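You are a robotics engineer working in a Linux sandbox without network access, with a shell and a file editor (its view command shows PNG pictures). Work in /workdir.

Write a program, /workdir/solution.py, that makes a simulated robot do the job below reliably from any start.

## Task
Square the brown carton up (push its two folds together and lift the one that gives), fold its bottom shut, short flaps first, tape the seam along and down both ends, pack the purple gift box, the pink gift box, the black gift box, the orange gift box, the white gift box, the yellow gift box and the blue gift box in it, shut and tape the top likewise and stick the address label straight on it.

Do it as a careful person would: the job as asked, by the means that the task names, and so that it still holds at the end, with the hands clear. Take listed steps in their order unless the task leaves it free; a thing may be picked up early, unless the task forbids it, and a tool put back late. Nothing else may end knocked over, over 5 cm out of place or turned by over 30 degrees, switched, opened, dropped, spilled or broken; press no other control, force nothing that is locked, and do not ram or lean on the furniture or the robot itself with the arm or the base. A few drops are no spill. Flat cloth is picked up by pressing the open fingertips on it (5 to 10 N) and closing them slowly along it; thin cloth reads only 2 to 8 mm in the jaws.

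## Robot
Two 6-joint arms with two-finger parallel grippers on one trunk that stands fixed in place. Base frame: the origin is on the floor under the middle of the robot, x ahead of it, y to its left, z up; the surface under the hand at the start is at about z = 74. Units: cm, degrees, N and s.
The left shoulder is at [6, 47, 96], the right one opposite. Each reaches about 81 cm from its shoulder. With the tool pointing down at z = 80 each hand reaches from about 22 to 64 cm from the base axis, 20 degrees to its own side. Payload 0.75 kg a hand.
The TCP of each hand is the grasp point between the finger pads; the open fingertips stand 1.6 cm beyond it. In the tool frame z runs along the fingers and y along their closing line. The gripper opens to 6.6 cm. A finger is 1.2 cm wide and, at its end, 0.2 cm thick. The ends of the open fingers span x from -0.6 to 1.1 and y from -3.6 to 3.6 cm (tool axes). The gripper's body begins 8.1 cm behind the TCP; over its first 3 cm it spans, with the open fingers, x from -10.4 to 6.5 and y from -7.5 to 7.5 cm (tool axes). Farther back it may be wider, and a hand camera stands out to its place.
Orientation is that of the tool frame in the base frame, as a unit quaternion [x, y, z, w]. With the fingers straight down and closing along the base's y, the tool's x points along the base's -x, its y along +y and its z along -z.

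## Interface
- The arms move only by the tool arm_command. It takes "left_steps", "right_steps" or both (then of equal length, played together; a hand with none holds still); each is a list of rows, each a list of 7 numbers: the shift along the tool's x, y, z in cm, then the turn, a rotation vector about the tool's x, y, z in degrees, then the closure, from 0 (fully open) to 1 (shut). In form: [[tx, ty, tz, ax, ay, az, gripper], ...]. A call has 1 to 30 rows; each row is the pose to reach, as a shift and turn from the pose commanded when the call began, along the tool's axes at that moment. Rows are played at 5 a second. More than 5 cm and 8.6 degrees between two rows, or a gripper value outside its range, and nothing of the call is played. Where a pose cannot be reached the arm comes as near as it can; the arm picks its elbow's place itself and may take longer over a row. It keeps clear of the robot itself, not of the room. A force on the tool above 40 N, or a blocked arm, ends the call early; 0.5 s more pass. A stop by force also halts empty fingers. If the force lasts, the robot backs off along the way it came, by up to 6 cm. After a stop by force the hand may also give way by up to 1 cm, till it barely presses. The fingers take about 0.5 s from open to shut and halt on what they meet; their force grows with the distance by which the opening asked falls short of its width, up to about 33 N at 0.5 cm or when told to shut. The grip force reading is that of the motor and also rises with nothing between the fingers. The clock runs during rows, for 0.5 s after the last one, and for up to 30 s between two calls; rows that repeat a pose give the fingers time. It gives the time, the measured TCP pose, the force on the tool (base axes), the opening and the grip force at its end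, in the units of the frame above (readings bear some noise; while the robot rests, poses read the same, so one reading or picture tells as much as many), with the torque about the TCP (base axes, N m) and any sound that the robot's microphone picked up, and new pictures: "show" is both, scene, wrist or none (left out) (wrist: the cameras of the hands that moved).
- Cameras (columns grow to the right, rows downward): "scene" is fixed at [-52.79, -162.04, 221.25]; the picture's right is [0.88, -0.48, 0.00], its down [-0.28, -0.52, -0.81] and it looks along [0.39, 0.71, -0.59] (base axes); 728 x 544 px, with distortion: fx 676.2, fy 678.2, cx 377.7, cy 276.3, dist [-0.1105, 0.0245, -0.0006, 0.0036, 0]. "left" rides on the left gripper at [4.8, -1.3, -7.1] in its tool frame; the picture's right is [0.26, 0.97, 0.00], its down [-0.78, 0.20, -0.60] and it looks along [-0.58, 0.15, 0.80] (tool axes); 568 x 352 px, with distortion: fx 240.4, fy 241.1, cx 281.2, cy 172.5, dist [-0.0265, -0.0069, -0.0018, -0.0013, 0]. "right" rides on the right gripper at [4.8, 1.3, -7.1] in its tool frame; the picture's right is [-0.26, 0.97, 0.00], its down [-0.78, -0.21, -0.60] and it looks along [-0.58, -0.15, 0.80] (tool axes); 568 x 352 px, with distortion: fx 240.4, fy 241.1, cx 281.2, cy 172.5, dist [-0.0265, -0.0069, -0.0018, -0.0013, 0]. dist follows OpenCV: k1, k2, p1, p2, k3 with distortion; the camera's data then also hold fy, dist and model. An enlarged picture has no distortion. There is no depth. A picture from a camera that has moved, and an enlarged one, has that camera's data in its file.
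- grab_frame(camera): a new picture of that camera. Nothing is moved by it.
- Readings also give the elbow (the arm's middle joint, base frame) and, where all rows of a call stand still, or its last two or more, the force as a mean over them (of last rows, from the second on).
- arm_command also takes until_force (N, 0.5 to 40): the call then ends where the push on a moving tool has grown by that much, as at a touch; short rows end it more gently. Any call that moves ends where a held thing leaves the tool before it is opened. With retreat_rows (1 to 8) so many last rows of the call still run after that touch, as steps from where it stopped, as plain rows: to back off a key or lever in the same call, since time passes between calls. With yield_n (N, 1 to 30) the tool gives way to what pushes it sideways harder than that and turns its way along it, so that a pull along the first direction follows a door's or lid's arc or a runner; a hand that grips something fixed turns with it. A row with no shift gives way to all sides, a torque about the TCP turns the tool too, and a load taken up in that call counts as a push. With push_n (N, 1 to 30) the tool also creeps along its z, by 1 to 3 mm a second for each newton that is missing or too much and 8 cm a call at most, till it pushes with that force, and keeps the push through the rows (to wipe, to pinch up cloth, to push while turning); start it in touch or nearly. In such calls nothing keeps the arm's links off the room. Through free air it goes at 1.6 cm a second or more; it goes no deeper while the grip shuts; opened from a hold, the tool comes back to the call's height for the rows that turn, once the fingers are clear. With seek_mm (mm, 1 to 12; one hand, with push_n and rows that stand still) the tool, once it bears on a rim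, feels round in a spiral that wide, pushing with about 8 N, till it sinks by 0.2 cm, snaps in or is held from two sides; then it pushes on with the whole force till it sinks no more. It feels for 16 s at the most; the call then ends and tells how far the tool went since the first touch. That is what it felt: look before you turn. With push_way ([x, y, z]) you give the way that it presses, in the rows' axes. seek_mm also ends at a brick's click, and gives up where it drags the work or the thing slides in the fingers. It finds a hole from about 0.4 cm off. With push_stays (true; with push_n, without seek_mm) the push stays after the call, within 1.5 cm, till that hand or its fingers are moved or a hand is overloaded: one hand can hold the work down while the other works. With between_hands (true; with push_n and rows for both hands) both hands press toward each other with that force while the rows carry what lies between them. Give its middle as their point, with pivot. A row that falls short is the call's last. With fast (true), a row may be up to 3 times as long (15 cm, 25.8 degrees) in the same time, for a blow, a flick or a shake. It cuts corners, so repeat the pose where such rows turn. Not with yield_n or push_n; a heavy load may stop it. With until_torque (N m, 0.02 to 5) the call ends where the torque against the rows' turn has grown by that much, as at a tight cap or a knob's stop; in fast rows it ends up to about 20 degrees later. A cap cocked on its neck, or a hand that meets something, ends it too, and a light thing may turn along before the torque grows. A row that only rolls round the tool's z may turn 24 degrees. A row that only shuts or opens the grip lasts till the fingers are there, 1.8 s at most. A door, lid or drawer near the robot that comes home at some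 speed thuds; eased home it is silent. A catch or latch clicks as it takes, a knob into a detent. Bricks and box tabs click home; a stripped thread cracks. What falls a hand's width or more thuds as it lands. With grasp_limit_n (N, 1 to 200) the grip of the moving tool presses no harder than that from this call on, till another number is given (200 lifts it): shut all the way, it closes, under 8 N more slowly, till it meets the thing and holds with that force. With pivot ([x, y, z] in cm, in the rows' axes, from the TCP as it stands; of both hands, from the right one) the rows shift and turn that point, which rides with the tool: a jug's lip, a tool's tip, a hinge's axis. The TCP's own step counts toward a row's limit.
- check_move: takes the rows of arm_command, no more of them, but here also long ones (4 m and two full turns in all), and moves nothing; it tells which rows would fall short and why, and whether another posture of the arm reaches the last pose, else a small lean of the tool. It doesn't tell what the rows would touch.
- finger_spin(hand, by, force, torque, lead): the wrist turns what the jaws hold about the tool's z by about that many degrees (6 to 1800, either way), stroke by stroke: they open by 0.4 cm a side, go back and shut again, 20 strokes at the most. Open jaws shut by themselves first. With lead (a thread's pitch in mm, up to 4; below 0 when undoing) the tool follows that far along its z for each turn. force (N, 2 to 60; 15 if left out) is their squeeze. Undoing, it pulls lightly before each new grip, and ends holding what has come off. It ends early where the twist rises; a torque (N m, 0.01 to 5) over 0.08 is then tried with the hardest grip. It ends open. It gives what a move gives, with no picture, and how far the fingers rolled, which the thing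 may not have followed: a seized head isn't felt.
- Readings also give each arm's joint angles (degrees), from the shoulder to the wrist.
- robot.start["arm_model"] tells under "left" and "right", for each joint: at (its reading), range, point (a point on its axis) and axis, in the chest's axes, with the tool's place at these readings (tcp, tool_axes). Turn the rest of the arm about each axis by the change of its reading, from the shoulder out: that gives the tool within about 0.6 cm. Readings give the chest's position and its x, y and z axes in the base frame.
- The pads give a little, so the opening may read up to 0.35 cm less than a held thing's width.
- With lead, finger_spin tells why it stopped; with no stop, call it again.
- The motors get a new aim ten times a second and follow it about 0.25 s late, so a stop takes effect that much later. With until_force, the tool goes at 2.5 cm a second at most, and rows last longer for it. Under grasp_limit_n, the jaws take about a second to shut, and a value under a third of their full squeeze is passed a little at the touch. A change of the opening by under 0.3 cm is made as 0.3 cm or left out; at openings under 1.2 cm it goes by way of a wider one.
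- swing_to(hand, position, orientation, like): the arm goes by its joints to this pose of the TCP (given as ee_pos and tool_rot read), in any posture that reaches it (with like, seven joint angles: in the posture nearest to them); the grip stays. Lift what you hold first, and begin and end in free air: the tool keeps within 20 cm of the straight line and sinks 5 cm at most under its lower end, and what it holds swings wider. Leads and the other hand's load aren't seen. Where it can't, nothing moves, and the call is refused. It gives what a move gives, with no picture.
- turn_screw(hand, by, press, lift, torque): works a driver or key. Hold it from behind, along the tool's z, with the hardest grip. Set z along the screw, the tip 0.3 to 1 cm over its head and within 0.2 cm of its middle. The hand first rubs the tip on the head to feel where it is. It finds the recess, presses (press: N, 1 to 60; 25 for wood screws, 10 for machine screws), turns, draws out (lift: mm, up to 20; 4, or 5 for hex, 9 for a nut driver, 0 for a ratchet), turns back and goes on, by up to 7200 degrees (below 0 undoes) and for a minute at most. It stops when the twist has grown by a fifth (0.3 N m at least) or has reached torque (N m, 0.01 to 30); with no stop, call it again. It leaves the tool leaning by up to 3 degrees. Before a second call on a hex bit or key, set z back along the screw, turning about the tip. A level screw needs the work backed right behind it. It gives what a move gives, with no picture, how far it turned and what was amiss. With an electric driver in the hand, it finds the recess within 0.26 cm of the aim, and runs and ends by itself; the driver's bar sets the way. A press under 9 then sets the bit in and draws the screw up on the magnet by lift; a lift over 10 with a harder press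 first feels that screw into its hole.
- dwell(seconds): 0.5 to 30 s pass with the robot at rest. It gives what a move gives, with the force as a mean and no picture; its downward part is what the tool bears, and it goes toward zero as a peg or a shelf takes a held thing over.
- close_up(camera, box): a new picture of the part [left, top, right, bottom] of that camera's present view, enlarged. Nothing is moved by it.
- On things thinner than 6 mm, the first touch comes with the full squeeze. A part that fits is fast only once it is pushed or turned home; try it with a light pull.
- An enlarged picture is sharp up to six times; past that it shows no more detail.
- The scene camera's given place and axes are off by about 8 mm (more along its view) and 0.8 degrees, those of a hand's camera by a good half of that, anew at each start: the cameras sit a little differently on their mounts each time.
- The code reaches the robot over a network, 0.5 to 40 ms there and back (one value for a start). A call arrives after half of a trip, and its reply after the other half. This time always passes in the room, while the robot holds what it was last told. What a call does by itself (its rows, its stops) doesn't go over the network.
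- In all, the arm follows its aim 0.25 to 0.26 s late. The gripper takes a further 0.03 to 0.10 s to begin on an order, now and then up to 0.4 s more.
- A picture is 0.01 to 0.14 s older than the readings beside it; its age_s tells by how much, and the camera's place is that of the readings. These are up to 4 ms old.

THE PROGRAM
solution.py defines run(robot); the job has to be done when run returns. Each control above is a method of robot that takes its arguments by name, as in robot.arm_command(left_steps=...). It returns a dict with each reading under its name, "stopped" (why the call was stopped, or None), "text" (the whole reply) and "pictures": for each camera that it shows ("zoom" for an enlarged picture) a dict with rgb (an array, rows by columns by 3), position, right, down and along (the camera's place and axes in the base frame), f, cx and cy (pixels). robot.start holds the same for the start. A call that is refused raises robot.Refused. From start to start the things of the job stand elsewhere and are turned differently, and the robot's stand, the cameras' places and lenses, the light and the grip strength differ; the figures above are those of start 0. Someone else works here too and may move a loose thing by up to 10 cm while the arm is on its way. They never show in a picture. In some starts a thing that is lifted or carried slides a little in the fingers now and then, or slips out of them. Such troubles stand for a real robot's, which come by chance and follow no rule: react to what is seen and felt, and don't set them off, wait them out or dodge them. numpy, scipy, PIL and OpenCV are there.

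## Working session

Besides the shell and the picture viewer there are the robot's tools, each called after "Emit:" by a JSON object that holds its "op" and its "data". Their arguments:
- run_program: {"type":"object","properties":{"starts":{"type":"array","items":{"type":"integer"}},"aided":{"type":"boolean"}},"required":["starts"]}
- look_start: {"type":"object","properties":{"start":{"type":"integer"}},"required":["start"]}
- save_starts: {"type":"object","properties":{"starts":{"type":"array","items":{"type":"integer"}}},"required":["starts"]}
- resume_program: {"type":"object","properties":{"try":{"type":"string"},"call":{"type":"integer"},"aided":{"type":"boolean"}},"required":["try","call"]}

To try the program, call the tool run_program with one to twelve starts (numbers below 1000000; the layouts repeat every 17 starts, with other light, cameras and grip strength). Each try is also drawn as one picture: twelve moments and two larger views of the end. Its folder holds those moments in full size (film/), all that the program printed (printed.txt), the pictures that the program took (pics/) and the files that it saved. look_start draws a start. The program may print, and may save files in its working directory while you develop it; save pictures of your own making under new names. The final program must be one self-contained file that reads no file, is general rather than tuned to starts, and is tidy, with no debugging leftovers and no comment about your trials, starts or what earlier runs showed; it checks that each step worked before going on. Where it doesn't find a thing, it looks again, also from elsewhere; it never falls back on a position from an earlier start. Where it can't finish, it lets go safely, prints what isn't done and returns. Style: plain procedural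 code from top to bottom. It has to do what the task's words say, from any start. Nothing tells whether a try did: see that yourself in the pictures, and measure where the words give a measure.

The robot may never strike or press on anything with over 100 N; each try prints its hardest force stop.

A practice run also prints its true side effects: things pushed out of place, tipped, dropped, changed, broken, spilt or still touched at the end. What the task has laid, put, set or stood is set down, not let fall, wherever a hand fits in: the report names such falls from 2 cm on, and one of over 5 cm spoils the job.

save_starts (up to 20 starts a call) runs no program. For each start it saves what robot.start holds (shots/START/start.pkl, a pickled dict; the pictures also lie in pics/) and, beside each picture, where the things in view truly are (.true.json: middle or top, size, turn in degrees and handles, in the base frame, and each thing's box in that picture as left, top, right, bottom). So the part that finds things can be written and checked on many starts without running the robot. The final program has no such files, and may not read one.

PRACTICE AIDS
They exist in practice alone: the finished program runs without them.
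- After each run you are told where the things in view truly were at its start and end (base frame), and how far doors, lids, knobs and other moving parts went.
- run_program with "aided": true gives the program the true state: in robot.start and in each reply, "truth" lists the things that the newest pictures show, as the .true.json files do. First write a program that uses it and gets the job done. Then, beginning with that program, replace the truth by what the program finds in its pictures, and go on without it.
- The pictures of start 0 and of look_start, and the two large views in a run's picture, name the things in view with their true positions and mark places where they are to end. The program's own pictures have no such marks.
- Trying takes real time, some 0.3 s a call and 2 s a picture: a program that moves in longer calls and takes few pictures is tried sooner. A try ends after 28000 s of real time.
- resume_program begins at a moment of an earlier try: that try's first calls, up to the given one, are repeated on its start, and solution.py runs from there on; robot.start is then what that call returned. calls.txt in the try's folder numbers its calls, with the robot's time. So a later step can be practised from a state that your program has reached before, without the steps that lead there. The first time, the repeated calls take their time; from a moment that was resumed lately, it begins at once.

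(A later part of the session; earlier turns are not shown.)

```bash
cd /workdir && cat src/tape.py
```

```text
# ---------------------------------------------------------------- taping

GRIP, NOSE, GUN_WEIGHT = vec(-7.5, -1.72, 0.0), vec(15.3, 0.0, -2.9), 4.5
HANGING = vec(0.8, 1.2, 0.0, 0.0)
# Pressing on the top or on the right end, the arm gives way toward the far side, so it aims beside the seam.
BESIDE = -0.9


def gun_in_tool(droop, x=0.25, z=1.4, roll=0.0, pitch=0.0):
    """The tape gun in the tool's frame: at a droop of 90 degrees it hangs along the fingers."""
    return pose((x, 0, z), rot_y(droop + 180) @ from_rotvec((roll, 0, pitch))) @ pose(-GRIP)


def gun_grip(raised, K):
    """The tool's pose on the tape gun at its home, raised about its nose."""
    return gun_pose(*GUN["home"]) @ pose(NOSE, rot_y(raised)) @ pose(-NOSE) @ inv(K)


def holds_gun():
    return 1.6 < opening("right") < 3.4


def carry_gun(numbers):
    K = gun_in_tool(*numbers)
    balls = np.array([(x, -1.72, 0, 2.2) for x in (-14, -11, -4)] + [(*ROLLER, 2.8), (10.5, -3.5, 0, 2.8)]
                     + [(*(ROLL + 3 * heading(60 * k)), 3.0) for k in range(6)])
    GUN["seat"] = numbers
    STATE["right"].update(held=np.column_stack([apply(K, balls[:, :3]), balls[:, 3]]), load=(apply(K, (2, 0, 0)), 0.6 * GUN_WEIGHT * UP))


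def held_gun():
    """Tells if the tape gun is in the right hand, and notes how it sits there where the cameras show that clearly."""
    if not holds_gun():
        return False
    STATE["right"]["held"] = np.zeros((0, 4))
    T, best = at("right"), (0.3, GUN["seat"])
    views = [look("left"), zoom(apply(T @ gun_in_tool(*GUN["seat"]), ROLL), 22)]
    for change in (0, -8, 8, -17, 17):
        numbers, errors, share = fit_edges(views, lambda x: gun_solids(T @ gun_in_tool(*x)), (GUN["seat"][0] + change, *HANGING),
                                           (8, 0.3, 0.3, 1, 1), (16, 10, 6, 4, 3, 2), others=blocks_but(["gun"]))
        print("gun", numbers.round(1), round(errors[0], 1), round(share, 2)) if change == 0 or (errors[0] < 1.0 and share - abs(change) / 100 > best[0]) else None
        if errors[0] < 1.0:
            best = max(best, (share - abs(change) / 100, numbers), key=lambda item: item[0])
    carry_gun(best[1])
    return True


def lifting_way(slope, droop):
    """The way down to the tape gun's handle, up with it, and over to where it will hang straight down at this droop."""
    G = gun_pose(*PLACES["gun"])
    T = G @ inv(gun_in_tool(slope if G[2, 2] > 0 else 180 - slope))
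    high, hanging = T[:3, 3] + 22.8 * UP + G[:3, 0] * (8, 8, 0), tool_axes(np.cross(G[:3, 1], UP), G[:3, 1] * (1, 1, 0))
    return from_above(T, 8) + [pose(high, T[:3, :3]), pose(high, hanging @ gun_in_tool(droop)[:3, :3].T)]


def gun_at_home():
    place = PLACES["gun"]
    return len(place) == 3 and np.hypot(*(place - GUN["home"])[:2]) < 3.5 and abs(wrap(place[2] - GUN["home"][2])) < 20


def let_gun_swing(droop):
    """Eases the grip, so that the tape gun swings down to this droop; if it falls short, again with the hand turned further.
    Tells if it is still held."""
    for attempt in range(2):
        fingers("right", 1.0, 8, grasp_limit_n=10)
        fingers("right", 1.0, 6, grasp_limit_n=200)
        if not held_gun():
            return False
        short = min(droop + 2 - GUN["seat"][0], 15)
        further = goal("right") @ pose((0, 0, 0), rot_y(-short))
        if attempt or short < 5 or posture("right", further, joints("right"))[1] < 0 or not move(right=further):
            return True
        carry_gun(vec(droop + 2, *HANGING))


def lift_gun(droop):
    """Takes the tape gun by its handle, and lets it swing round in the fingers to this droop. Tells if it hangs there."""
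    fingers("right", 0.2)
    slopes, at_home = (20, 10, 0, 35, -15, 50, -35), gun_at_home()
    merit, number, way, q = rate("right", [lifting_way(slope, droop) for slope in slopes], ["gun"], reach=25, gap=0.8)
    if merit < -1.0:
        raise Trouble("the tape gun is out of reach")
    travel("right", q)
    if len(PLACES["gun"]) == 3 and not still_there("right", "gun", [look("right"), zoom(vec(*PLACES["gun"][:2], TABLE), 20)]):
        GUN["home"] = PLACES["gun"] if at_home and len(PLACES["gun"]) == 3 else GUN["home"]
        return False
    way = lifting_way(slopes[number], droop)
    move(right=[shifted(way[1], 3 * UP), way[1]], cm=1.5)
    fingers("right", 1.0, 5, grasp_limit_n=200)
    STATE["right"]["halted"], GUN["seat"] = way[1], vec(droop + 4, *HANGING)
    del ROOM["gun"], PLACES["gun"]
    if holds_gun() and move(right=way[2:], cm=2.0) and let_gun_swing(droop):
        return True
    put_gun_back()
    return False


def put_gun_back():
    """Stands the tape gun on its nose and lays it down, letting it swing back in the fingers. If it is lost, it is looked for."""
    if held_gun():
        seat, lying = GUN["seat"], lambda slope: vec(slope, *GUN["seat"][1:3], 0, 0)
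        ways = [[gun_grip(raised * t, gun_in_tool(*(t * seat + (1 - t) * lying(slope)))) for t in np.linspace(1, 0, 8)]
                for raised in (70, 60) for slope in (20, 5, 35)]
        STATE["right"]["held"] = np.zeros((0, 4))
        way, q = choose("right", [[shifted(way[0], 5 * UP)] + way for way in ways], gap=0.8)
        carry_gun(seat)
        travel("right", q)
        if holds_gun() and move(right=way[1], cm=1.5):
            STATE["right"]["load"] = None
            move(right=way[2:], cm=1.5)
    kept = holds_gun()
    let_go("right", 0.0, 8.0 * (at("right")[2, 3] < TABLE + 22))
    note("gun", GUN["home"] if kept else vec(*STATE["right"]["halted"][:2, 3], 0))
    find_again("right", "gun", [look("right"), zoom(vec(*PLACES["gun"][:2], TABLE), 22)], fallen=not kept)


def rolling_over_ways(G, fall):
    """The open hand comes down on the handle of the tape gun that stands on its roll, and rolls it over in this direction."""
    foot, ways = vec(*(apply(G, ROLL) + 2.5 * fall)[:2], TABLE), []
    for angle, x, slope, flip in [(a, x, s, f) for a in (70, 55, 42) for x in (1, 3.5, -3) for s in (0, 20, -20, 40, -40) for f in (1, -1)]:
        T = put((0.25, 0, 0.4), apply(G, HANDLE + x * X), tool_axes(turn(G[:3, 2], slope) @ tool_axes(G[:3, 2], -UP)[:, 1], flip * G[:3, 2]))
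        way = [pose(foot + 0.3 * t * UP, turn(np.cross(UP, fall), t * angle)) @ pose(-foot) @ T for t in np.linspace(0, 1, 5)]
        ways.append([T @ pose((0, 0, -8))] + way + [way[-1] @ pose((0, 0, -7))])
    return ways


def lay_gun_over():
    """Lays the tape gun over where it stands on its roll: onto its side plate, unless there is only room on the other side."""
    G, options = gun_pose(*PLACES["gun"]), []
    fingers("right", 0.0)
    for side in (1, -1):
        fall = -side * unit(G[:3, 2] * (1, 1, 0))
        landing = np.array([(*(apply(G, point) + 8.3 * fall)[:2], TABLE + 3, radius) for point, radius in ((ROLL, 5.0), (HANDLE, 3.0), (ROLLER, 2.0))])
        merit, _, way, q = rate("right", rolling_over_ways(G, fall), ["gun"], reach=8, gap=0.5)
        options.append((min(merit, 0.3) + min(ruler(blocks_but(("gun", "table")))(landing).min(), 0) / 8 + 0.1 * side, way, q))
    merit, way, q = max(options, key=lambda option: option[0])
    if merit < -2:
        raise Trouble("the tape gun is out of reach")
    travel("right", q)
    move(right=way[1], cm=1.5)
    fingers("right", 1.0, 5, grasp_limit_n=200)
    move(right=way[2:-1], cm=1.0, degrees=4)
    fingers("right", 0.0)
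    move(right=goal("right") @ pose((0, 0, -7)), cm=0.7)
    find_again("right", "gun", [], fallen=True)


def bring_gun_home():
    """Sees to it that the tape gun lies on its side plate, where it belongs."""
    for attempt in range(6):
        if gun_at_home() or attempt > 2 and len(PLACES["gun"]) == 3:
            return
        if abs(gun_pose(*PLACES["gun"])[2, 2]) < 0.6:
            lay_gun_over()
        elif lift_gun(86):
            put_gun_back()
    raise Trouble("could not lay the tape gun back in its place")


def take_gun():
    for attempt in range(5):
        bring_gun_home()
        if lift_gun(139):
            return
    raise Trouble("could not pick up the tape gun")


def rolling(x, z, slope, y=0.0):
    """The tool's pose that has the roller's axis at this place of the carton, z counted from its top, with the handle ahead."""
    axes = rot_z(-angle_of("shear")) @ np.column_stack([rot_y(-slope) @ -X, rot_y(-slope) @ UP, Y])
    return carton_now() @ put(ROLLER, (x, y + GUN["aside"], TOP + z), axes) @ inv(gun_in_tool(*GUN["seat"]))


def roll(*places):
    move(right=[rolling(*place) for place in places], cm=0.7, degrees=4)


def backing_ways():
    """The open left hand stands against the left end wall."""
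    ways = []
    for slope, flip in [(slope, flip) for slope in (35, 25, 45, 15) for flip in (1, -1)]:
        T = carton_now() @ put(TIP, (-HALF[0] - 0.4, 0, TOP - 3), rot_z(-angle_of("shear")) @ tool_axes(lean(X, slope), flip * Y))
        ways.append([shifted(T, 6 * UP - 2.5 * inward("lefthand")), shifted(T, -1.5 * inward("lefthand")), T])
    return ways


def roller_lag():
    return carton_now()[:3, :3].T @ lag("right", apply(gun_in_tool(*GUN["seat"]), ROLLER))


def sits_well():
    """Looks how the tape gun sits in the fingers now, and tells if it can be worked so."""
    return held_gun() and 124 < GUN["seat"][0] < 160


def bear_on_end(x, z, slope, push, snug):
    """Takes the roller to this place at an end wall, and on inward till the arm lags by `push`. Gives the x that it ends at.
    A level tape gun tips as it pries the jaws wider than `snug`, which the hand makes up for."""
    end = np.sign(x)
    while True:
        tipped = 13 * np.clip(opening("right") - snug, 0, 0.35) * np.cos(np.radians(slope))
        roll((x, z + tipped - np.clip(roller_lag()[2], -0.3, 0.8), slope, BESIDE * (end > 0)))
        short = push - end * roller_lag()[0]
        print("   press", round(x, 1), round(z, 1), roller_lag().round(1), opening("right"))
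        if short < 0.15 or opening("right") > snug + 0.27 or abs(x) < (10.5 if end > 0 else 7.0):
            return x
        x -= end * min(short + 0.15, 0.7)


def tape_left_end(push):
    stroke = [rolling(-16, -4.8, 88), rolling(-9.3, -4.8, 88), rolling(-9, 0, 78), rolling(12, 0, 78)]
    set_out("right", [[rolling(x, z, 88)] + stroke for x, z in ((-17.5, -1), (-17, -3), (-16, -4.5))], (*SHELL, "left"))
    if not sits_well():
        return False
    roll((-16, -4.8, 88), (-14, -4.8, 88))
    x, snug = -9.6, opening("right")
    for z in (-4.9, -3.0, -1.2):
        x = bear_on_end(x, z, 88, push, snug)
    roll((x, -0.2, 88), (-12.5, 0.3, 86), (-13, 1.5, 86), (-12.5, 3, 82))
    return sits_well()


def tape_top(first, last):
    """Sets the roller on the seam and runs it along in short runs. Tells if it was felt to bear on the top all the way."""
    landing, depth = np.clip(first, -9.5, 9.5), -0.6
    roll((landing, 3, 78), (landing, depth, 78, BESIDE))
    for x in (first, *np.arange(first + 3, last, 5), last):
        if roller_lag()[2] < 0.5 or abs(roller_lag()[0]) > 2.5:
            move(right=shifted(goal("right"), 5 * UP))
            return False
        depth = np.clip(depth + roller_lag()[2] - 1.7, -1.8, 0.4)
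        roll((x - roller_lag()[0], depth, 78, BESIDE))
    return True


def tape_holds():
    """Eases both hands off the flaps and looks whether the tape keeps them down; if not, they rise together,
    and the left hand presses them down again."""
    holding = goal("left")
    move(shifted(at("left"), 2.5 * UP), shifted(goal("right"), 4 * UP))
    glance(look("left"), near=(58, 90), far=(58, 90))
    angles = angle_of("near"), angle_of("far")
    holds = min(angles) > 76 or max(angles) > 85
    expect(near=90, far=90)
    if not holds:
        move(left=holding, cm=1.0)
    return holds


def stroke_down(slopes, height, push, snug):
    """Runs the roller down the right end wall; if it rides up on the top edge, it is set on again lower down."""
    for start in (height, height - 0.6, height - 1.2):
        roll((15, start, slopes[0], BESIDE))
        x = bear_on_end(13.0, start, slopes[0], push, snug)
        if roller_lag()[0] > 0.9 and roller_lag()[2] < 1.25:
            break
        roll((15, 1.0, slopes[0], BESIDE))
    for z, slope in zip((start, -2.9, -4.6, -5.9), np.linspace(*slopes, 4)):
        x = bear_on_end(x, z, slope, push, snug)
    move(right=shifted(goal("right"), 5 * inward("lefthand")), cm=0.7)


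def tape_right_end(height, push):
    """Runs the tape down the right end, with the tape gun as level as can be, while the left hand backs the carton."""
    backing, snug = set_out("left", backing_ways(), SHELL), opening("right")
    move(left=backing[1:], cm=1.0)
    slopes = ((-6, -6), (-5, 0), (-2, 4), (2, 8), (8, 13), (15, 19), (24, 26))
    strokes = [[(18, height + 4, first), (16, height, first), (11, height - 0.5, first), (11, -6.4, last), (16, -6.4, last)]
               for first, last in slopes]
    merit, number, _, q = rate("right", [[rolling(*place, BESIDE) for place in stroke] for stroke in strokes], SHELL, reach=6, gap=1.0)
    if merit < -0.3:
        raise Trouble("the right end of the carton is out of reach")
    travel("right", q)
    print("   slope", slopes[number], merit)
    if sits_well():
        roll((16.5, height, slopes[number][0], BESIDE))
        stroke_down(slopes[number], height, push, snug)
    move(backing[1::-1], [rolling(20, -4, 35), rolling(25, -3, 70)], cm=1.0, degrees=5)


def tape_seam(height, push):
    """Runs the tape up the left end, along the seam and down the right end. The left hand lets go once the tape holds the flaps."""
    for attempt in range(4):
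        take_gun()
        if tape_left_end(push + 0.8):
            glance(look("left"))
            if tape_top(-11.3, -9) and (attempt == 3 or tape_holds()):
                break
        put_gun_back()
    else:
        raise Trouble("could not set the tape on the seam")
    move(left=shifted(goal("left"), 3 * UP - 12 * inward("far") - 3 * inward("lefthand")))
    STATE["left"]["busy"] = False
    if tape_top(-9, 11.5):
        roll((12, 4, 78))
        CARTON["taped"] = True
        glance(look("left"))
        tape_right_end(height, push)
    put_gun_back()
    bring_gun_home()


def tape_tint(view, spot_):
    """By how much the seam is more orange at this spot than the board beside it."""
    C, tints = carton_now(), []
    for across in ((-1.5, -1.1, -0.7, 0.7, 1.1, 1.5), (-5.5, -5, -4.5, 4.5, 5, 5.5)):
        points = apply(C, [spot_ + y * Y for y in across])
        tints.append(tints_at(view, points[~hidden(points, view["eye"][:3, 3], [block(C, -HALF, HALF)])])[0])
    return (np.median(tints[0], 0) - np.median(tints[1], 0)) @ (1, -0.5, 0) if min(map(len, tints)) > 2 else 0.0


def end_shows_tape(view, end):
    """Tells if this view faces the left (-1) or right (1) end wall, and shows the tape running down it without a gap."""
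    edge = vec(end * (HALF[0] + BOARD), 0, TOP)
    if end * unit(apply(inv(carton_now()), view["eye"][:3, 3]) - edge)[0] < 0.42:
        return False
    tints = [tape_tint(view, edge - z * UP) for z in np.arange(0.8, 5.05, 0.1)]
    return np.median(tints) > 0.11 and min(tints) > 0.42 * np.median(tints)


def untaped():
    """Looks at the seam, and gives those of its parts where no tape is seen."""
    views, spots = inspect(), [vec(x, 0, TOP + 0.1) for x in np.arange(-11, 11.1, 2)]
    checks = dict(left=lambda: any(end_shows_tape(view, -1) for view in views), right=lambda: any(end_shows_tape(view, 1) for view in views),
                  top=lambda: all(any(tape_tint(view, spot_) > 0.12 for view in views) for spot_ in spots))
    for part, hand, x, bearing, tilt in (("left", "left", -12, 0, 50), ("left", "left", -12, 25, 60), ("right", "right", 12, -80, 55),
                                         ("right", "right", 12, -60, 45), ("top", "left", 0, 70, 35), ("top", "right", 0, 50, 40)):
        if not checks[part]():
            views.append(peek(hand, apply(carton_now(), (x, 0, 3)), bearing, tilt, distance=27))
    print("tape", {part: check() for part, check in checks.items()})
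    return [part for part, check in checks.items() if not check()]


def tape_shut():
    """Tapes the seam that the left hand holds shut; and again, a little aside and harder, where any of the tape is missing."""
    bare = []
    for height, aside, push in ((-0.7, 0.0, 1.6), (-0.9, -0.8, 1.8), (-0.9, 0.8, 1.8), (-0.5, 0.0, 2.1), (-1.1, -1.5, 2.1), (-1.1, 1.5, 2.1)):
        GUN["aside"] = aside
        if bare == ["right"]:
            take_gun()
            tape_right_end(height, push)
            put_gun_back()
            bring_gun_home()
        else:
            if bare:
                fold_long_flaps()
            tape_seam(height, push)
        bare = untaped()
        if not bare:
            return
    raise Trouble("the tape would not stick all along")
```

```bash
cd /workdir && cat src/survey.py
```

```text
# ---------------------------------------------------------------- looking and finding

GIFTS = ("purple", "pink", "black", "orange", "white", "yellow", "blue")
MODELS = dict({name: gift_solids for name in GIFTS}, carton=flat_solids, gun=lying_gun_solids, feeder=feeder_solids, easel=easel_solids)
PLACES, GUN = {}, {}
GREY = vec(-0.18, 0.28)
TINTS = dict(purple=(0.19, 0.86, -0.3), pink=(0.18, 0.42, 0.2), black=(-0.15, 0.27, -1.0), orange=(0.42, -0.55, -0.25),
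             white=(-0.19, 0.3, 0.4), yellow=(-0.13, -0.6, 0.2), blue=(-0.4, 0.8, -0.1))
OUTLINES = dict(gun=(5.0, range(-180, 180, 4), 1.0), feeder=(7.4, range(-180, 180, 4), 0.95), carton=(1.1, range(-130, -49, 2), 0.7))
RIG_SPREAD = vec(0.8, 0.8, 1.5, 0.9, 0.9, 0.9, *[0.4, 0.4, 0.6, 2.0, 2.0, 2.2, 0.6, 0.4, 0.3, 0.4, 0.4, 0.7, 0.6, 0.6, 0.6] * 2)
CELL = 0.25
PLAN = np.stack(np.meshgrid(np.arange(16, 84, CELL), np.arange(-66, 60, CELL), [0.0], indexing="ij"), -1)[:, :, 0]


def look(hand):
    return view_of(call("grab_frame", camera=hand)["pictures"][hand], hand)


def zoom(point, radius):
    """An enlarged picture of the scene camera around this point."""
    whole = dict(STATE["scene"], eye=eye_of(STATE["scene"]))
    size = vec(*whole["rgb"].shape[1::-1])
    half = np.minimum(size / size[1] * radius * scale_at(whole, point), size / 2 - 1)
    middle = np.clip(project(whole, point)[0], half, size - 1 - half)
    box = np.round([middle - half, middle + half]).astype(int).ravel().tolist()
    return view_of(call("close_up", camera="scene", box=box)["pictures"]["zoom"])


def peek(hand, target, bearing=0.0, tilt=15.0, roll=0.0, distance=30.0):
    """Aims the hand's camera at the target, leaning `tilt` toward a bearing counted from the shoulder's, if it can, and takes a picture."""
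    outward = bearing_of(target - SHOULDER[hand])
    ways = []
    for share, more, further in [(s, m, f) for s, m in ((1, 0), (0.6, 0), (0.6, 15), (0.3, 30), (0, 45)) for f in (0, -5, 6)]:
        along = unit(lean(heading(outward + bearing * SIDE[hand]), tilt * share) + heading(outward) * np.tan(np.radians(more)))
        point = MOUNT[hand][:3, 3] + unit((-0.25, 0, 1)) * (distance + further)
        ways.append([put(point, target, facing(hand, target, along, roll * SIDE[hand]))])
    merit, _, _, q = rate(hand, ways, reach=8.0, gap=BERTH)
    if merit > 0:
        travel(hand, q)
    return look(hand)


def stand_aside(hand, points):
    """Parks the arm where it hides the fewest of these points from the scene camera."""
    eye, gaps = eye_of(STATE["scene"])[:3, 3], gauge(hand)
    lines = (points - eye) / np.linalg.norm(points - eye, axis=1)[:, None]

    def cost(q):
        balls = arm_balls(hand, q)
        centres = balls[:, :3] - eye
        covered = ((centres ** 2).sum(1) - (lines @ centres.T) ** 2 < balls[:, 3] ** 2).any(1)
        return covered.mean() + sweep(joints(hand), q) / 2000

    parks = [vec(waist, shoulder, pitch - shoulder, 0, 175 - pitch, 0) for waist in (-30, -10, 10, 35)
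             for shoulder in (-50, -25, 0) for pitch in (60, 80, 100)]
    travel(hand, min((q for q in parks if gaps(q).min() > BERTH), key=cost, default=joints(hand)))


def landmarks(view):
    """The lines of sight, in the camera's frame, of small features in the picture, and a code for each."""
    grey = cv2.createCLAHE(2.0, (4, 4)).apply(cv2.cvtColor(view["rgb"], cv2.COLOR_RGB2GRAY))
    free = cv2.resize(cv2.erode((view["arms"] > 900).astype(np.uint8), None), grey.shape[::-1], interpolation=cv2.INTER_NEAREST)
    points, codes = cv2.SIFT_create(900, contrastThreshold=0.02, enable_precise_upscale=True).detectAndCompute(grey, free)
    return rays(dict(view, eye=np.eye(4)), [point.pt for point in points]), np.sqrt(codes / codes.sum(1)[:, None])


def crossings(views, pairs, lines):
    """For pairs of lines of sight: by how many pixels they miss each other, how far out, and where."""
    eyes, focals = (np.array(values)[pairs] for values in zip(*[(view["eye"], min(view["focal"][0], 600)) for view in views]))
    ways, base = np.einsum("nkij,nkj->nki", eyes[..., :3, :3], lines), eyes[:, 1, :3, 3] - eyes[:, 0, :3, 3]
    across = np.cross(ways[:, 0], ways[:, 1])
    sines = np.linalg.norm(across, axis=1) + 1e-9
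    ranges = np.einsum("nki,ni->nk", np.cross(base[:, None], ways[:, ::-1]), across) / sines[:, None] ** 2
    gaps = (base * across).sum(1) / sines / (np.linalg.norm(ranges / focals, axis=1) + 1e-9)
    return gaps, ranges, eyes[:, 0, :3, 3] + ranges[:, :1] * ways[:, 0]


def pair_up(views):
    """The features that two views share: the numbers of the views, and the two lines of sight."""
    marks, found = [landmarks(view) for view in views], []
    for i, (lines, codes) in enumerate(marks):
        for j, (other_lines, other_codes) in enumerate(marks[:i] if views[i]["hand"] else []):
            unlike = 1 - codes @ other_codes.T
            best, least = unlike.argmin(1), np.partition(unlike, 1, axis=1)
            sure = (least[:, 0] < 0.64 * least[:, 1]) & (unlike.argmin(0)[best] == np.arange(len(codes)))
            found += [(i, j, *lines[k], *other_lines[best[k]]) for k in np.flatnonzero(sure)]
    pairs, lines = np.array(found)[:, :2].astype(int), np.array(found)[:, 2:].reshape(-1, 2, 3)
    gaps, ranges, points = crossings(views, pairs, lines)
    keep = (np.abs(gaps) < 40) & (ranges > 8).all(1) & (np.abs(points - (55, -10, 88)) < (50, 100, 35)).all(1)
    return pairs[keep], lines[keep]


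def rig(views, errors):
    """Puts these errors of the scene camera, the arms and their cameras into force."""
    mount_cameras()
    MOUNT["scene"] = STATE["scene"]["given"] @ nudge(errors[:6]) @ inv(STATE["scene"]["given"])
    for hand, numbers in zip(HANDS, errors[6:36].reshape(2, 15)):
        STATE[hand]["offsets"], MOUNT[hand] = numbers[:6], MOUNT[hand] @ nudge(numbers[9:])
        SHOULDER[hand] = SHOULDER_PLAN * (1, SIDE[hand], 1) + numbers[6:9]
    for view in views:
        view["eye"] = eye_of(view)


def plan_edges(views, height, others, cells):
    """The edges that the views agree on at this height over the table, on a part of the plan."""
    points, sums, weights = PLAN[cells] + (TABLE + height) * UP, 0.0, 3.0
    for view in views:
        pixels, seen = sight(view, points.reshape(-1, 3))
        coarse = points[::3, ::3]
        behind = hidden(coarse.reshape(-1, 3), view["eye"][:3, 3], others, skin=-0.3).reshape(coarse.shape[:2])
        seen = seen.reshape(points.shape[:2]) & ~behind.repeat(3, 0).repeat(3, 1)[:len(points), :points.shape[1]]
        offsets = view["eye"][:3, 3] - points
        sharpness = np.minimum(view["focal"][0] * offsets[..., 2] / (offsets ** 2).sum(2), 5).astype(np.float32)
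        weight = cv2.erode(seen.astype(np.uint8), np.ones((7, 7))) * sharpness ** 2
        sums = sums + edge_maps(sample(view["tone"], pixels.reshape(points.shape[:2] + (2,))), 1) * weight
        weights = weights + weight
    return sums / weights / 255


def spot(views, model, height, yaws, others, near=(50, 0), reach=70, count=1):
    """The likeliest places of a thing, by the outline of its top faces at about this height; each with its score."""
    rims = [(a, b) for solid in model(0, 0, 0) for a, b in zip(solid.reshape(-1, 3), np.roll(solid, -1, 1).reshape(-1, 3))
            if abs(a[2] - TABLE - height) + abs(b[2] - TABLE - height) < 1.6]
    marks = np.array([(a + (b - a) * (k + 0.5) / n, b - a) for a, b in rims for n in [int(np.ceil(np.linalg.norm(b - a) / 0.9))] for k in range(n)])
    rim = int(np.linalg.norm(marks[:, 0, :2], axis=1).max() / CELL) + 2
    middle = (np.asarray(near[:2]) - PLAN[0, 0, :2]) / CELL
    cells = tuple(slice(max(0, int(m - reach / CELL) - rim), int(m + reach / CELL) + rim) for m in middle)
    maps = np.pad(plan_edges(views, height, others, cells), ((0, 0), (rim, rim), (rim, rim)))
    rows, columns = PLAN[cells].shape[:2]
    best, headings = np.zeros((rows, columns)), np.zeros((rows, columns))
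    for yaw in yaws:
        points, along = (marks @ rot_z(yaw).T).transpose(1, 0, 2)
        scores = sum(maps[sector, i:i + rows, j:j + columns]
                     for sector, (i, j, _) in zip(sectors_of(along[:, 1::-1]), np.round(points / CELL).astype(int) + rim)) / len(marks)
        best, headings = np.maximum(best, scores), np.where(scores > best, yaw, headings)
    best[np.linalg.norm(PLAN[cells][..., :2] - near[:2], axis=2) > reach] = 0
    found = []
    for _ in range(count):
        cell = np.unravel_index(best.argmax(), best.shape)
        found.append((vec(*PLAN[cells][cell][:2], headings[cell]), best[cell]))
        best[np.linalg.norm(PLAN[cells] - PLAN[cells][cell], axis=2) < 4] = 0
    return found


def seeing(views, point, others):
    """The views that show this point best."""
    views = [view for view in views if sight(view, point)[1][0] and not hidden(point[None], view["eye"][:3, 3], others)[0]]
    return sorted(views, key=lambda view: -scale_at(view, point) * unit(view["eye"][:3, 3] - point)[2])[:6]


def tints_at(view, points):
    """Redness, blueness and lightness at those of these points that show, and whether each is free of glare."""
    pixels, seen = sight(view, points)
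    colours = view["tone"][pixels[seen, 1].round().astype(int), pixels[seen, 0].round().astype(int)] ** 2
    logs = np.log(colours + 4)
    return np.column_stack([logs[:, 0] - logs[:, 1], logs[:, 2] - logs[:, 1], logs.mean(1)]), colours.max(1, initial=0) < 250


def is_brown(tints):
    return (tints[:, 0] > 0.03) & (tints[:, 1] < -0.12)


def gift_tint(views, place, others):
    """The tint of a gift box, set against the table's."""
    T, found, weights = gift_pose(*place), [], []
    skin = [rot_z(90 * k) @ point for k in range(4) for point in ((1.8, 1.8, 3.8), (1.9, 0, 3.8), (2.5, -1.3, 2.4), (2.5, 1.3, 2.4))]
    for view in views:
        points = apply(T, skin)
        tints, fair = tints_at(view, points[~hidden(points, view["eye"][:3, 3], gift_solids(*place) + list(others))])
        table = tints_at(view, PLAN[30:200:8, 56:-56:8].reshape(-1, 3) + TABLE * UP)[0]
        brown = table[is_brown(table)]
        found.append(tints - (np.median(brown, 0) if len(brown) > 10 else vec(0.2, -0.35, 5.0)))
        weights.append(0.15 + fair)
    return np.average(np.vstack(found), 0, np.concatenate(weights))


def unlikeness(tint, colour):
    """How far a tint is from the colour, which may show paler or deeper."""
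    hue, light = np.array(TINTS[colour][:2]) - GREY, TINTS[colour][2]
    depth = np.clip((tint[:2] - GREY) @ hue / (hue @ hue), 0.6, 1.6)
    off = (tint[:2] - GREY - depth * hue) / (0.07 + 0.1 * depth * np.linalg.norm(hue))
    return np.sqrt(off @ off + ((tint[2] - light) / 0.35) ** 2)


def find_gifts(views, names, others, near=(50, 0), reach=70, lies=((),)):
    """The places of those of these gift boxes that show. A lie may tell that a box is tipped and, in the carton, how high it is."""
    fits, boxes = [], []
    for lie in lies:
        model = lambda *place: gift_solids(*place, *lie)
        top = model(0, 0, 0)[0][..., 2].max()
        for rough, score in spot(views, model, top - TABLE, range(0, 180 if any(lie[:1]) else 90, 6), others, near, reach, len(names) + 5):
            best = seeing(views, vec(*rough[:2], top + 0.1), others)
            if best and score > 0.25 and in_carton(rough) == (len(lie) > 1):
                place, _, share = fit_edges(best, lambda x: model(*x), rough, (1, 1, 10), (4, 3, 2), others=others)
                fits.append((vec(*place, *lie), score + share, gift_tint(best, (*place, *lie), others)))
    for fit in sorted(fits, key=lambda fit: -fit[1]):
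        boxes += [fit] * all(np.linalg.norm(fit[0][:2] - box[0][:2]) > 3 for box in boxes)
    merits = np.array([[score - 0.12 * unlikeness(tint, name) for _, score, tint in boxes] + [0.8] * len(names) for name in names])
    return {names[i]: boxes[k][0] for i, k in zip(*linear_sum_assignment(merits, maximize=True)) if k < len(boxes)}


def find(views, name, others, near=(50, 0), reach=70):
    """The place of the tape gun, the feeder or the flat carton, or None. At a short reach it cannot have turned much."""
    height, yaws, least = OUTLINES[name]
    yaws, found = yaws if reach > 3 else PLACES[name][2] + np.arange(-12, 13, 2), []
    for rough, score in spot(views, MODELS[name], height, yaws, others, near, reach, 3 if reach > 3 else 1):
        fits = [fit_edges(views, lambda x: MODELS[name](*x), rough, (1, 1, 5), reaches, others=others) for reaches in ((4, 3, 2), (14, 9, 6, 4, 3, 2))]
        place, _, share = max(fits, key=lambda fit: fit[2])
        found.append((score + share + (handle_redness(views, place) / 2 if name == "gun" else 0), place))
    merit, place = max(found, key=lambda item: item[0])
    return place if merit > least else None


def gun_colours(view):
    """How red and how orange each pixel is, from 0 to 1."""
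    logs = np.log(view["tone"].reshape(-1, 3) ** 2 + 4)
    tints = logs[:, ::2] - logs[:, 1:2]
    red, blue = (tints - (np.median(tints[is_brown(tints)], 0) if is_brown(tints).any() else (0.2, -0.35))).T
    redness = np.clip((red - 0.25) / 0.25, 0, 1) * np.clip(blue / 0.15 + 1, 0, 1)
    orangeness = np.clip((red - 0.5 * blue - 0.15) / 0.2, 0, 1) * (1 - redness)
    return cv2.GaussianBlur(np.column_stack([redness, orangeness]).reshape(view["rgb"].shape[:2] + (2,)), (0, 0), 2)


def colour_scores(views, maps, points, kinds):
    """For each row of points, how well the views show them red (kind 0) or orange (kind 1)."""
    total = 0.0
    for view, colours in zip(views, maps):
        pixels, seen = sight(view, points.reshape(-1, 3))
        columns, rows = pixels.astype(int).T
        total = total + seen * (colours[rows, columns, np.tile(kinds, len(points))] - 0.3)
    return (total.reshape(points.shape[:2]) / len(views) - (points[..., 2] < TABLE - 0.5)).mean(1)


def handle_redness(views, place):
    points = apply(gun_pose(*place), [HANDLE + (x, y, 1.2) for x in np.arange(-5.5, 3, 2) for y in (-0.4, 0, 0.4)])
    views = [view for view in views if sight(view, points)[1].any()]
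    return colour_scores(views, map(gun_colours, views), points[None], [0] * len(points))[0] if views else 0.0


def gun_by_colour(views, maps, handles, lie):
    """The two poses of the tape gun that suit its colours best, with their scores; the search begins from this lie and these places of the handle."""
    red = [HANDLE + (x, y, z) for x in (-5.8, -2, 2, 5.8) for y in (-0.8, 0.8) for z in (-1.2, 1.2)]
    rim = [ROLL + 4.8 * heading(angle) + z * UP for angle in (30, 60, 90, 120, 150, 250, 290) for z in (-1.9, 1.9)]
    orange = rim + [ROLLER + (x, y, z) for x, y in ((0, 1), (-3, 4.6)) for z in (-1.9, 1.9)]
    skin, kinds, chance = np.array(red + orange) - HANDLE, [0] * len(red) + [1] * len(orange), np.random.default_rng(0)
    rated = lambda places, turns: colour_scores(views, maps, places[:, None] + skin @ turns.transpose(0, 2, 1), kinds)
    places, turns = handles.repeat(30, 0), np.array([gun_pose(0, 0, 12 * k, *lie)[:3, :3] for k in range(30)] * len(handles))
    best = np.argsort(-rated(places, turns))[:12]
    for step in np.geomspace(1.5, 0.2, 14):
        tries = step * chance.normal(size=(12, 40, 6)) * (np.arange(40) > 0)[:, None]
        places = (places[best, None] + tries[..., :3]).reshape(-1, 3)
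        turns = turns[best].repeat(40, 0) @ from_rotvec(tries[..., 3:].reshape(-1, 3) * (12, 5, 5))
        scores = rated(places, turns)
        best = scores.reshape(-1, 40).argmax(1) + 40 * np.arange(12)
    return [(pose(places[k], turns[k]) @ pose(-HANDLE), scores[k]) for k in best[np.argsort(-scores[best])[:2]]]


def find_fallen_gun(views, others):
    """The place of the tape gun, however it has come to lie, or None."""
    maps, fits = [gun_colours(view) for view in views], []
    cells = (PLAN[::5, ::5].reshape(-1, 1, 3) + np.arange(TABLE + 1, TABLE + 25, 1.25)[:, None] * UP).reshape(-1, 3)
    handles = cells[np.argsort(-colour_scores(views, maps, cells[:, None], [0]))[:300]]
    for lie in ((0, 0), (0, 180), (3, 90), (50, -90), (-20, -90)):
        for G, score in gun_by_colour(views, maps, handles, lie):
            for _ in range(2):
                numbers, _, share = fit_edges(views, lambda x: gun_solids(G @ nudge(x)), np.zeros(6), (1, 1, 1, 15, 6, 6), (12, 7, 4, 2), others=others)
                G = G @ nudge(numbers)
            fits.append((share, score, G))
    share, score, G = max(fits, key=lambda fit: fit[0] + 3 * fit[1])
    place = vec(*G[:2, 3], *Rotation.from_matrix(G[:3, :3]).as_euler("ZYX", degrees=True), G[2, 3] - TABLE - 2.9)
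    print("fallen", place.round(1), " ".join("%.2f/%.2f" % fit[:2] for fit in sorted(fits, key=lambda fit: -fit[0] - 3 * fit[1])[:4]))
    return None if share < 0.5 or score < 0.05 else place[:3] if (np.abs(place[3:]) < (6, 10, 1.2)).all() else place


def find_things(views):
    """Notes the places of the things that show, the large ones first, since they hide the others."""
    rough = search(views, easel_solids, varied(vec(68, -4, 0), 2, range(-24, 25, 4)), 16, 1.5)[0]
    rough = search(views, easel_solids, varied(rough, 2, range(-3, 4)), 2, 0.5)[0]
    PLACES.clear()
    PLACES["easel"] = fit_edges(views, lambda x: easel_solids(*x), rough, (1, 1, 3))[0]
    for name in ("feeder", "gun", "carton"):
        others = solids_at(PLACES) + stand_solids()
        PLACES.update(find_gifts(views, GIFTS, others) if name == "carton" else {})
        place = find(views, name, others)
        PLACES.update({} if place is None else {name: place})


def solids_at(places):
    return [solid for name, place in places.items() for solid in MODELS[name](*place)]


def calibrate(views):
    """Learns how the arms and the cameras are off from what the views share, finds the things, and fits all of it at once."""
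    errors = np.zeros(36)
    rig(views, errors)
    pairs, lines = pair_up(views)

    def misses(numbers):
        rig(views, numbers)
        return crossings(views, pairs, lines)[0]

    def model(numbers):
        rig(views, numbers)
        PLACES.update(zip(list(PLACES), numbers[36:].reshape(-1, 3)))
        return solids_at(PLACES)

    for width in (20, 12, 8, 5, 3, 2, 1.5, 1, 1):
        errors = improve(misses, errors, np.zeros(36), RIG_SPREAD, 2 / (width ** 2 + 1), [width] * 4)[0]
    rig(views, errors)
    find_things(views)
    places = np.concatenate(list(PLACES.values()))
    return fit_edges(views, model, np.concatenate([errors, places]), np.concatenate([RIG_SPREAD, [3, 3, 5] * len(PLACES)]),
                     (4, 3, 2, 2), others=stand_solids(), ties=lambda: crossings(views, pairs, lines)[0])[2]


def front_edge(views):
    """How far ahead of the robot the table's top begins."""
    rows = PLAN[:90:2, 160:-160:8] + TABLE * UP
    brown = [np.concatenate([is_brown(tints_at(view, row[~hidden(row, view["eye"][:3, 3], stand_solids() + solids_at(PLACES))])[0])
                             for view in views]) for row in rows]
    balance = np.cumsum([0.0] + [0.5 - row.mean() if len(row) else 0.0 for row in brown])
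    return rows[0, 0, 0] + 2 * CELL * balance.argmax()


def note(name, place):
    """Notes where a thing is, for the eyes and for the arms."""
    PLACES[name] = place
    ROOM[name] = MODELS[name](*place)
    if name == "gun":
        G = gun_pose(*place)
        ROOM[name] = [block(G, (-15.4, -3, -2.9), (-2, -0.4, 1.7)), block(G, (9, -6.4, -2.9), (15.4, -0.5, 2.7))]
        ROOM[name] += [block(G @ pose(ROLL, rot_z(30 * k)), (-5.3, -1.5, -2.9), (5.3, 1.5, 2.5)) for k in range(6)]
    if name == "easel":
        ROOM[name].append(block(flat_pose(*place), (7, -21, 0), (15, 21, 13)))


def survey():
    """Looks at the table from many sides, finds everything and learns how the arms and cameras are off."""
    STATE["scene"] = view_of(STATE["robot"].start["pictures"]["scene"])
    ROOM["unseen"] = [block(np.eye(4), (10, -90, 70), (90, 60, TABLE + 8)), block(pose((57, 0, TABLE), rot_y(26)), (0, -38, 0), (20, 28, 32))]
    for hand in HANDS:
        stand_aside(hand, PLAN[28:228:16, 46:-30:16].reshape(-1, 3) + TABLE * UP)
    views = [view_of(call("grab_frame", camera="scene")["pictures"]["scene"])]
    views += [zoom(vec(x, y, TABLE + 2), 23) for x, y in ((42, 35), (42, 0), (50, -38))]
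    styles = ((0, 5, 0), (0, 25, -60), (70, 35, 70), (150, 25, 100), (-60, 30, 20), (-70, 30, -100), (0, 25, 0), (100, 35, -70))
    spots = dict(left=((30, 36), (50, 42), (36, 28), (42, 32), (52, 18), (40, 10), (38, 0), (34, 14)),
                 right=((32, -46), (62, -42), (44, -42), (48, -46), (56, -18), (42, -14), (38, -4), (36, -20)))
    for hand in HANDS:
        park = joints(hand)
        views += [peek(hand, vec(*spot_, TABLE + 2), *style) for spot_, style in zip(spots[hand], styles)]
        travel(hand, park)
    for more in ((), ((64, 40), (70, -42), (26, 20), (26, -30)), ((70, 25), (56, -55), (40, 50), (28, -2), (56, 5))):
        for hand in HANDS if more else ():
            park = joints(hand)
            views += [peek(hand, vec(x, y, TABLE + 2), tilt=25) for x, y in more if y * SIDE[hand] > 0]
            travel(hand, park)
        if calibrate(views) > 0.4 and len(PLACES) == len(MODELS):
            break
    else:
        raise Trouble("could not make out the %s" % (", ".join(name for name in MODELS if name not in PLACES) or "table"))
    del ROOM["unseen"]
    STATE["edge"] = front_edge(views)
    for name, place in PLACES.items():
        note(name, place)
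    GUN["home"] = PLACES["gun"]
    for hand in HANDS:
        swing(hand, joints(hand))
```

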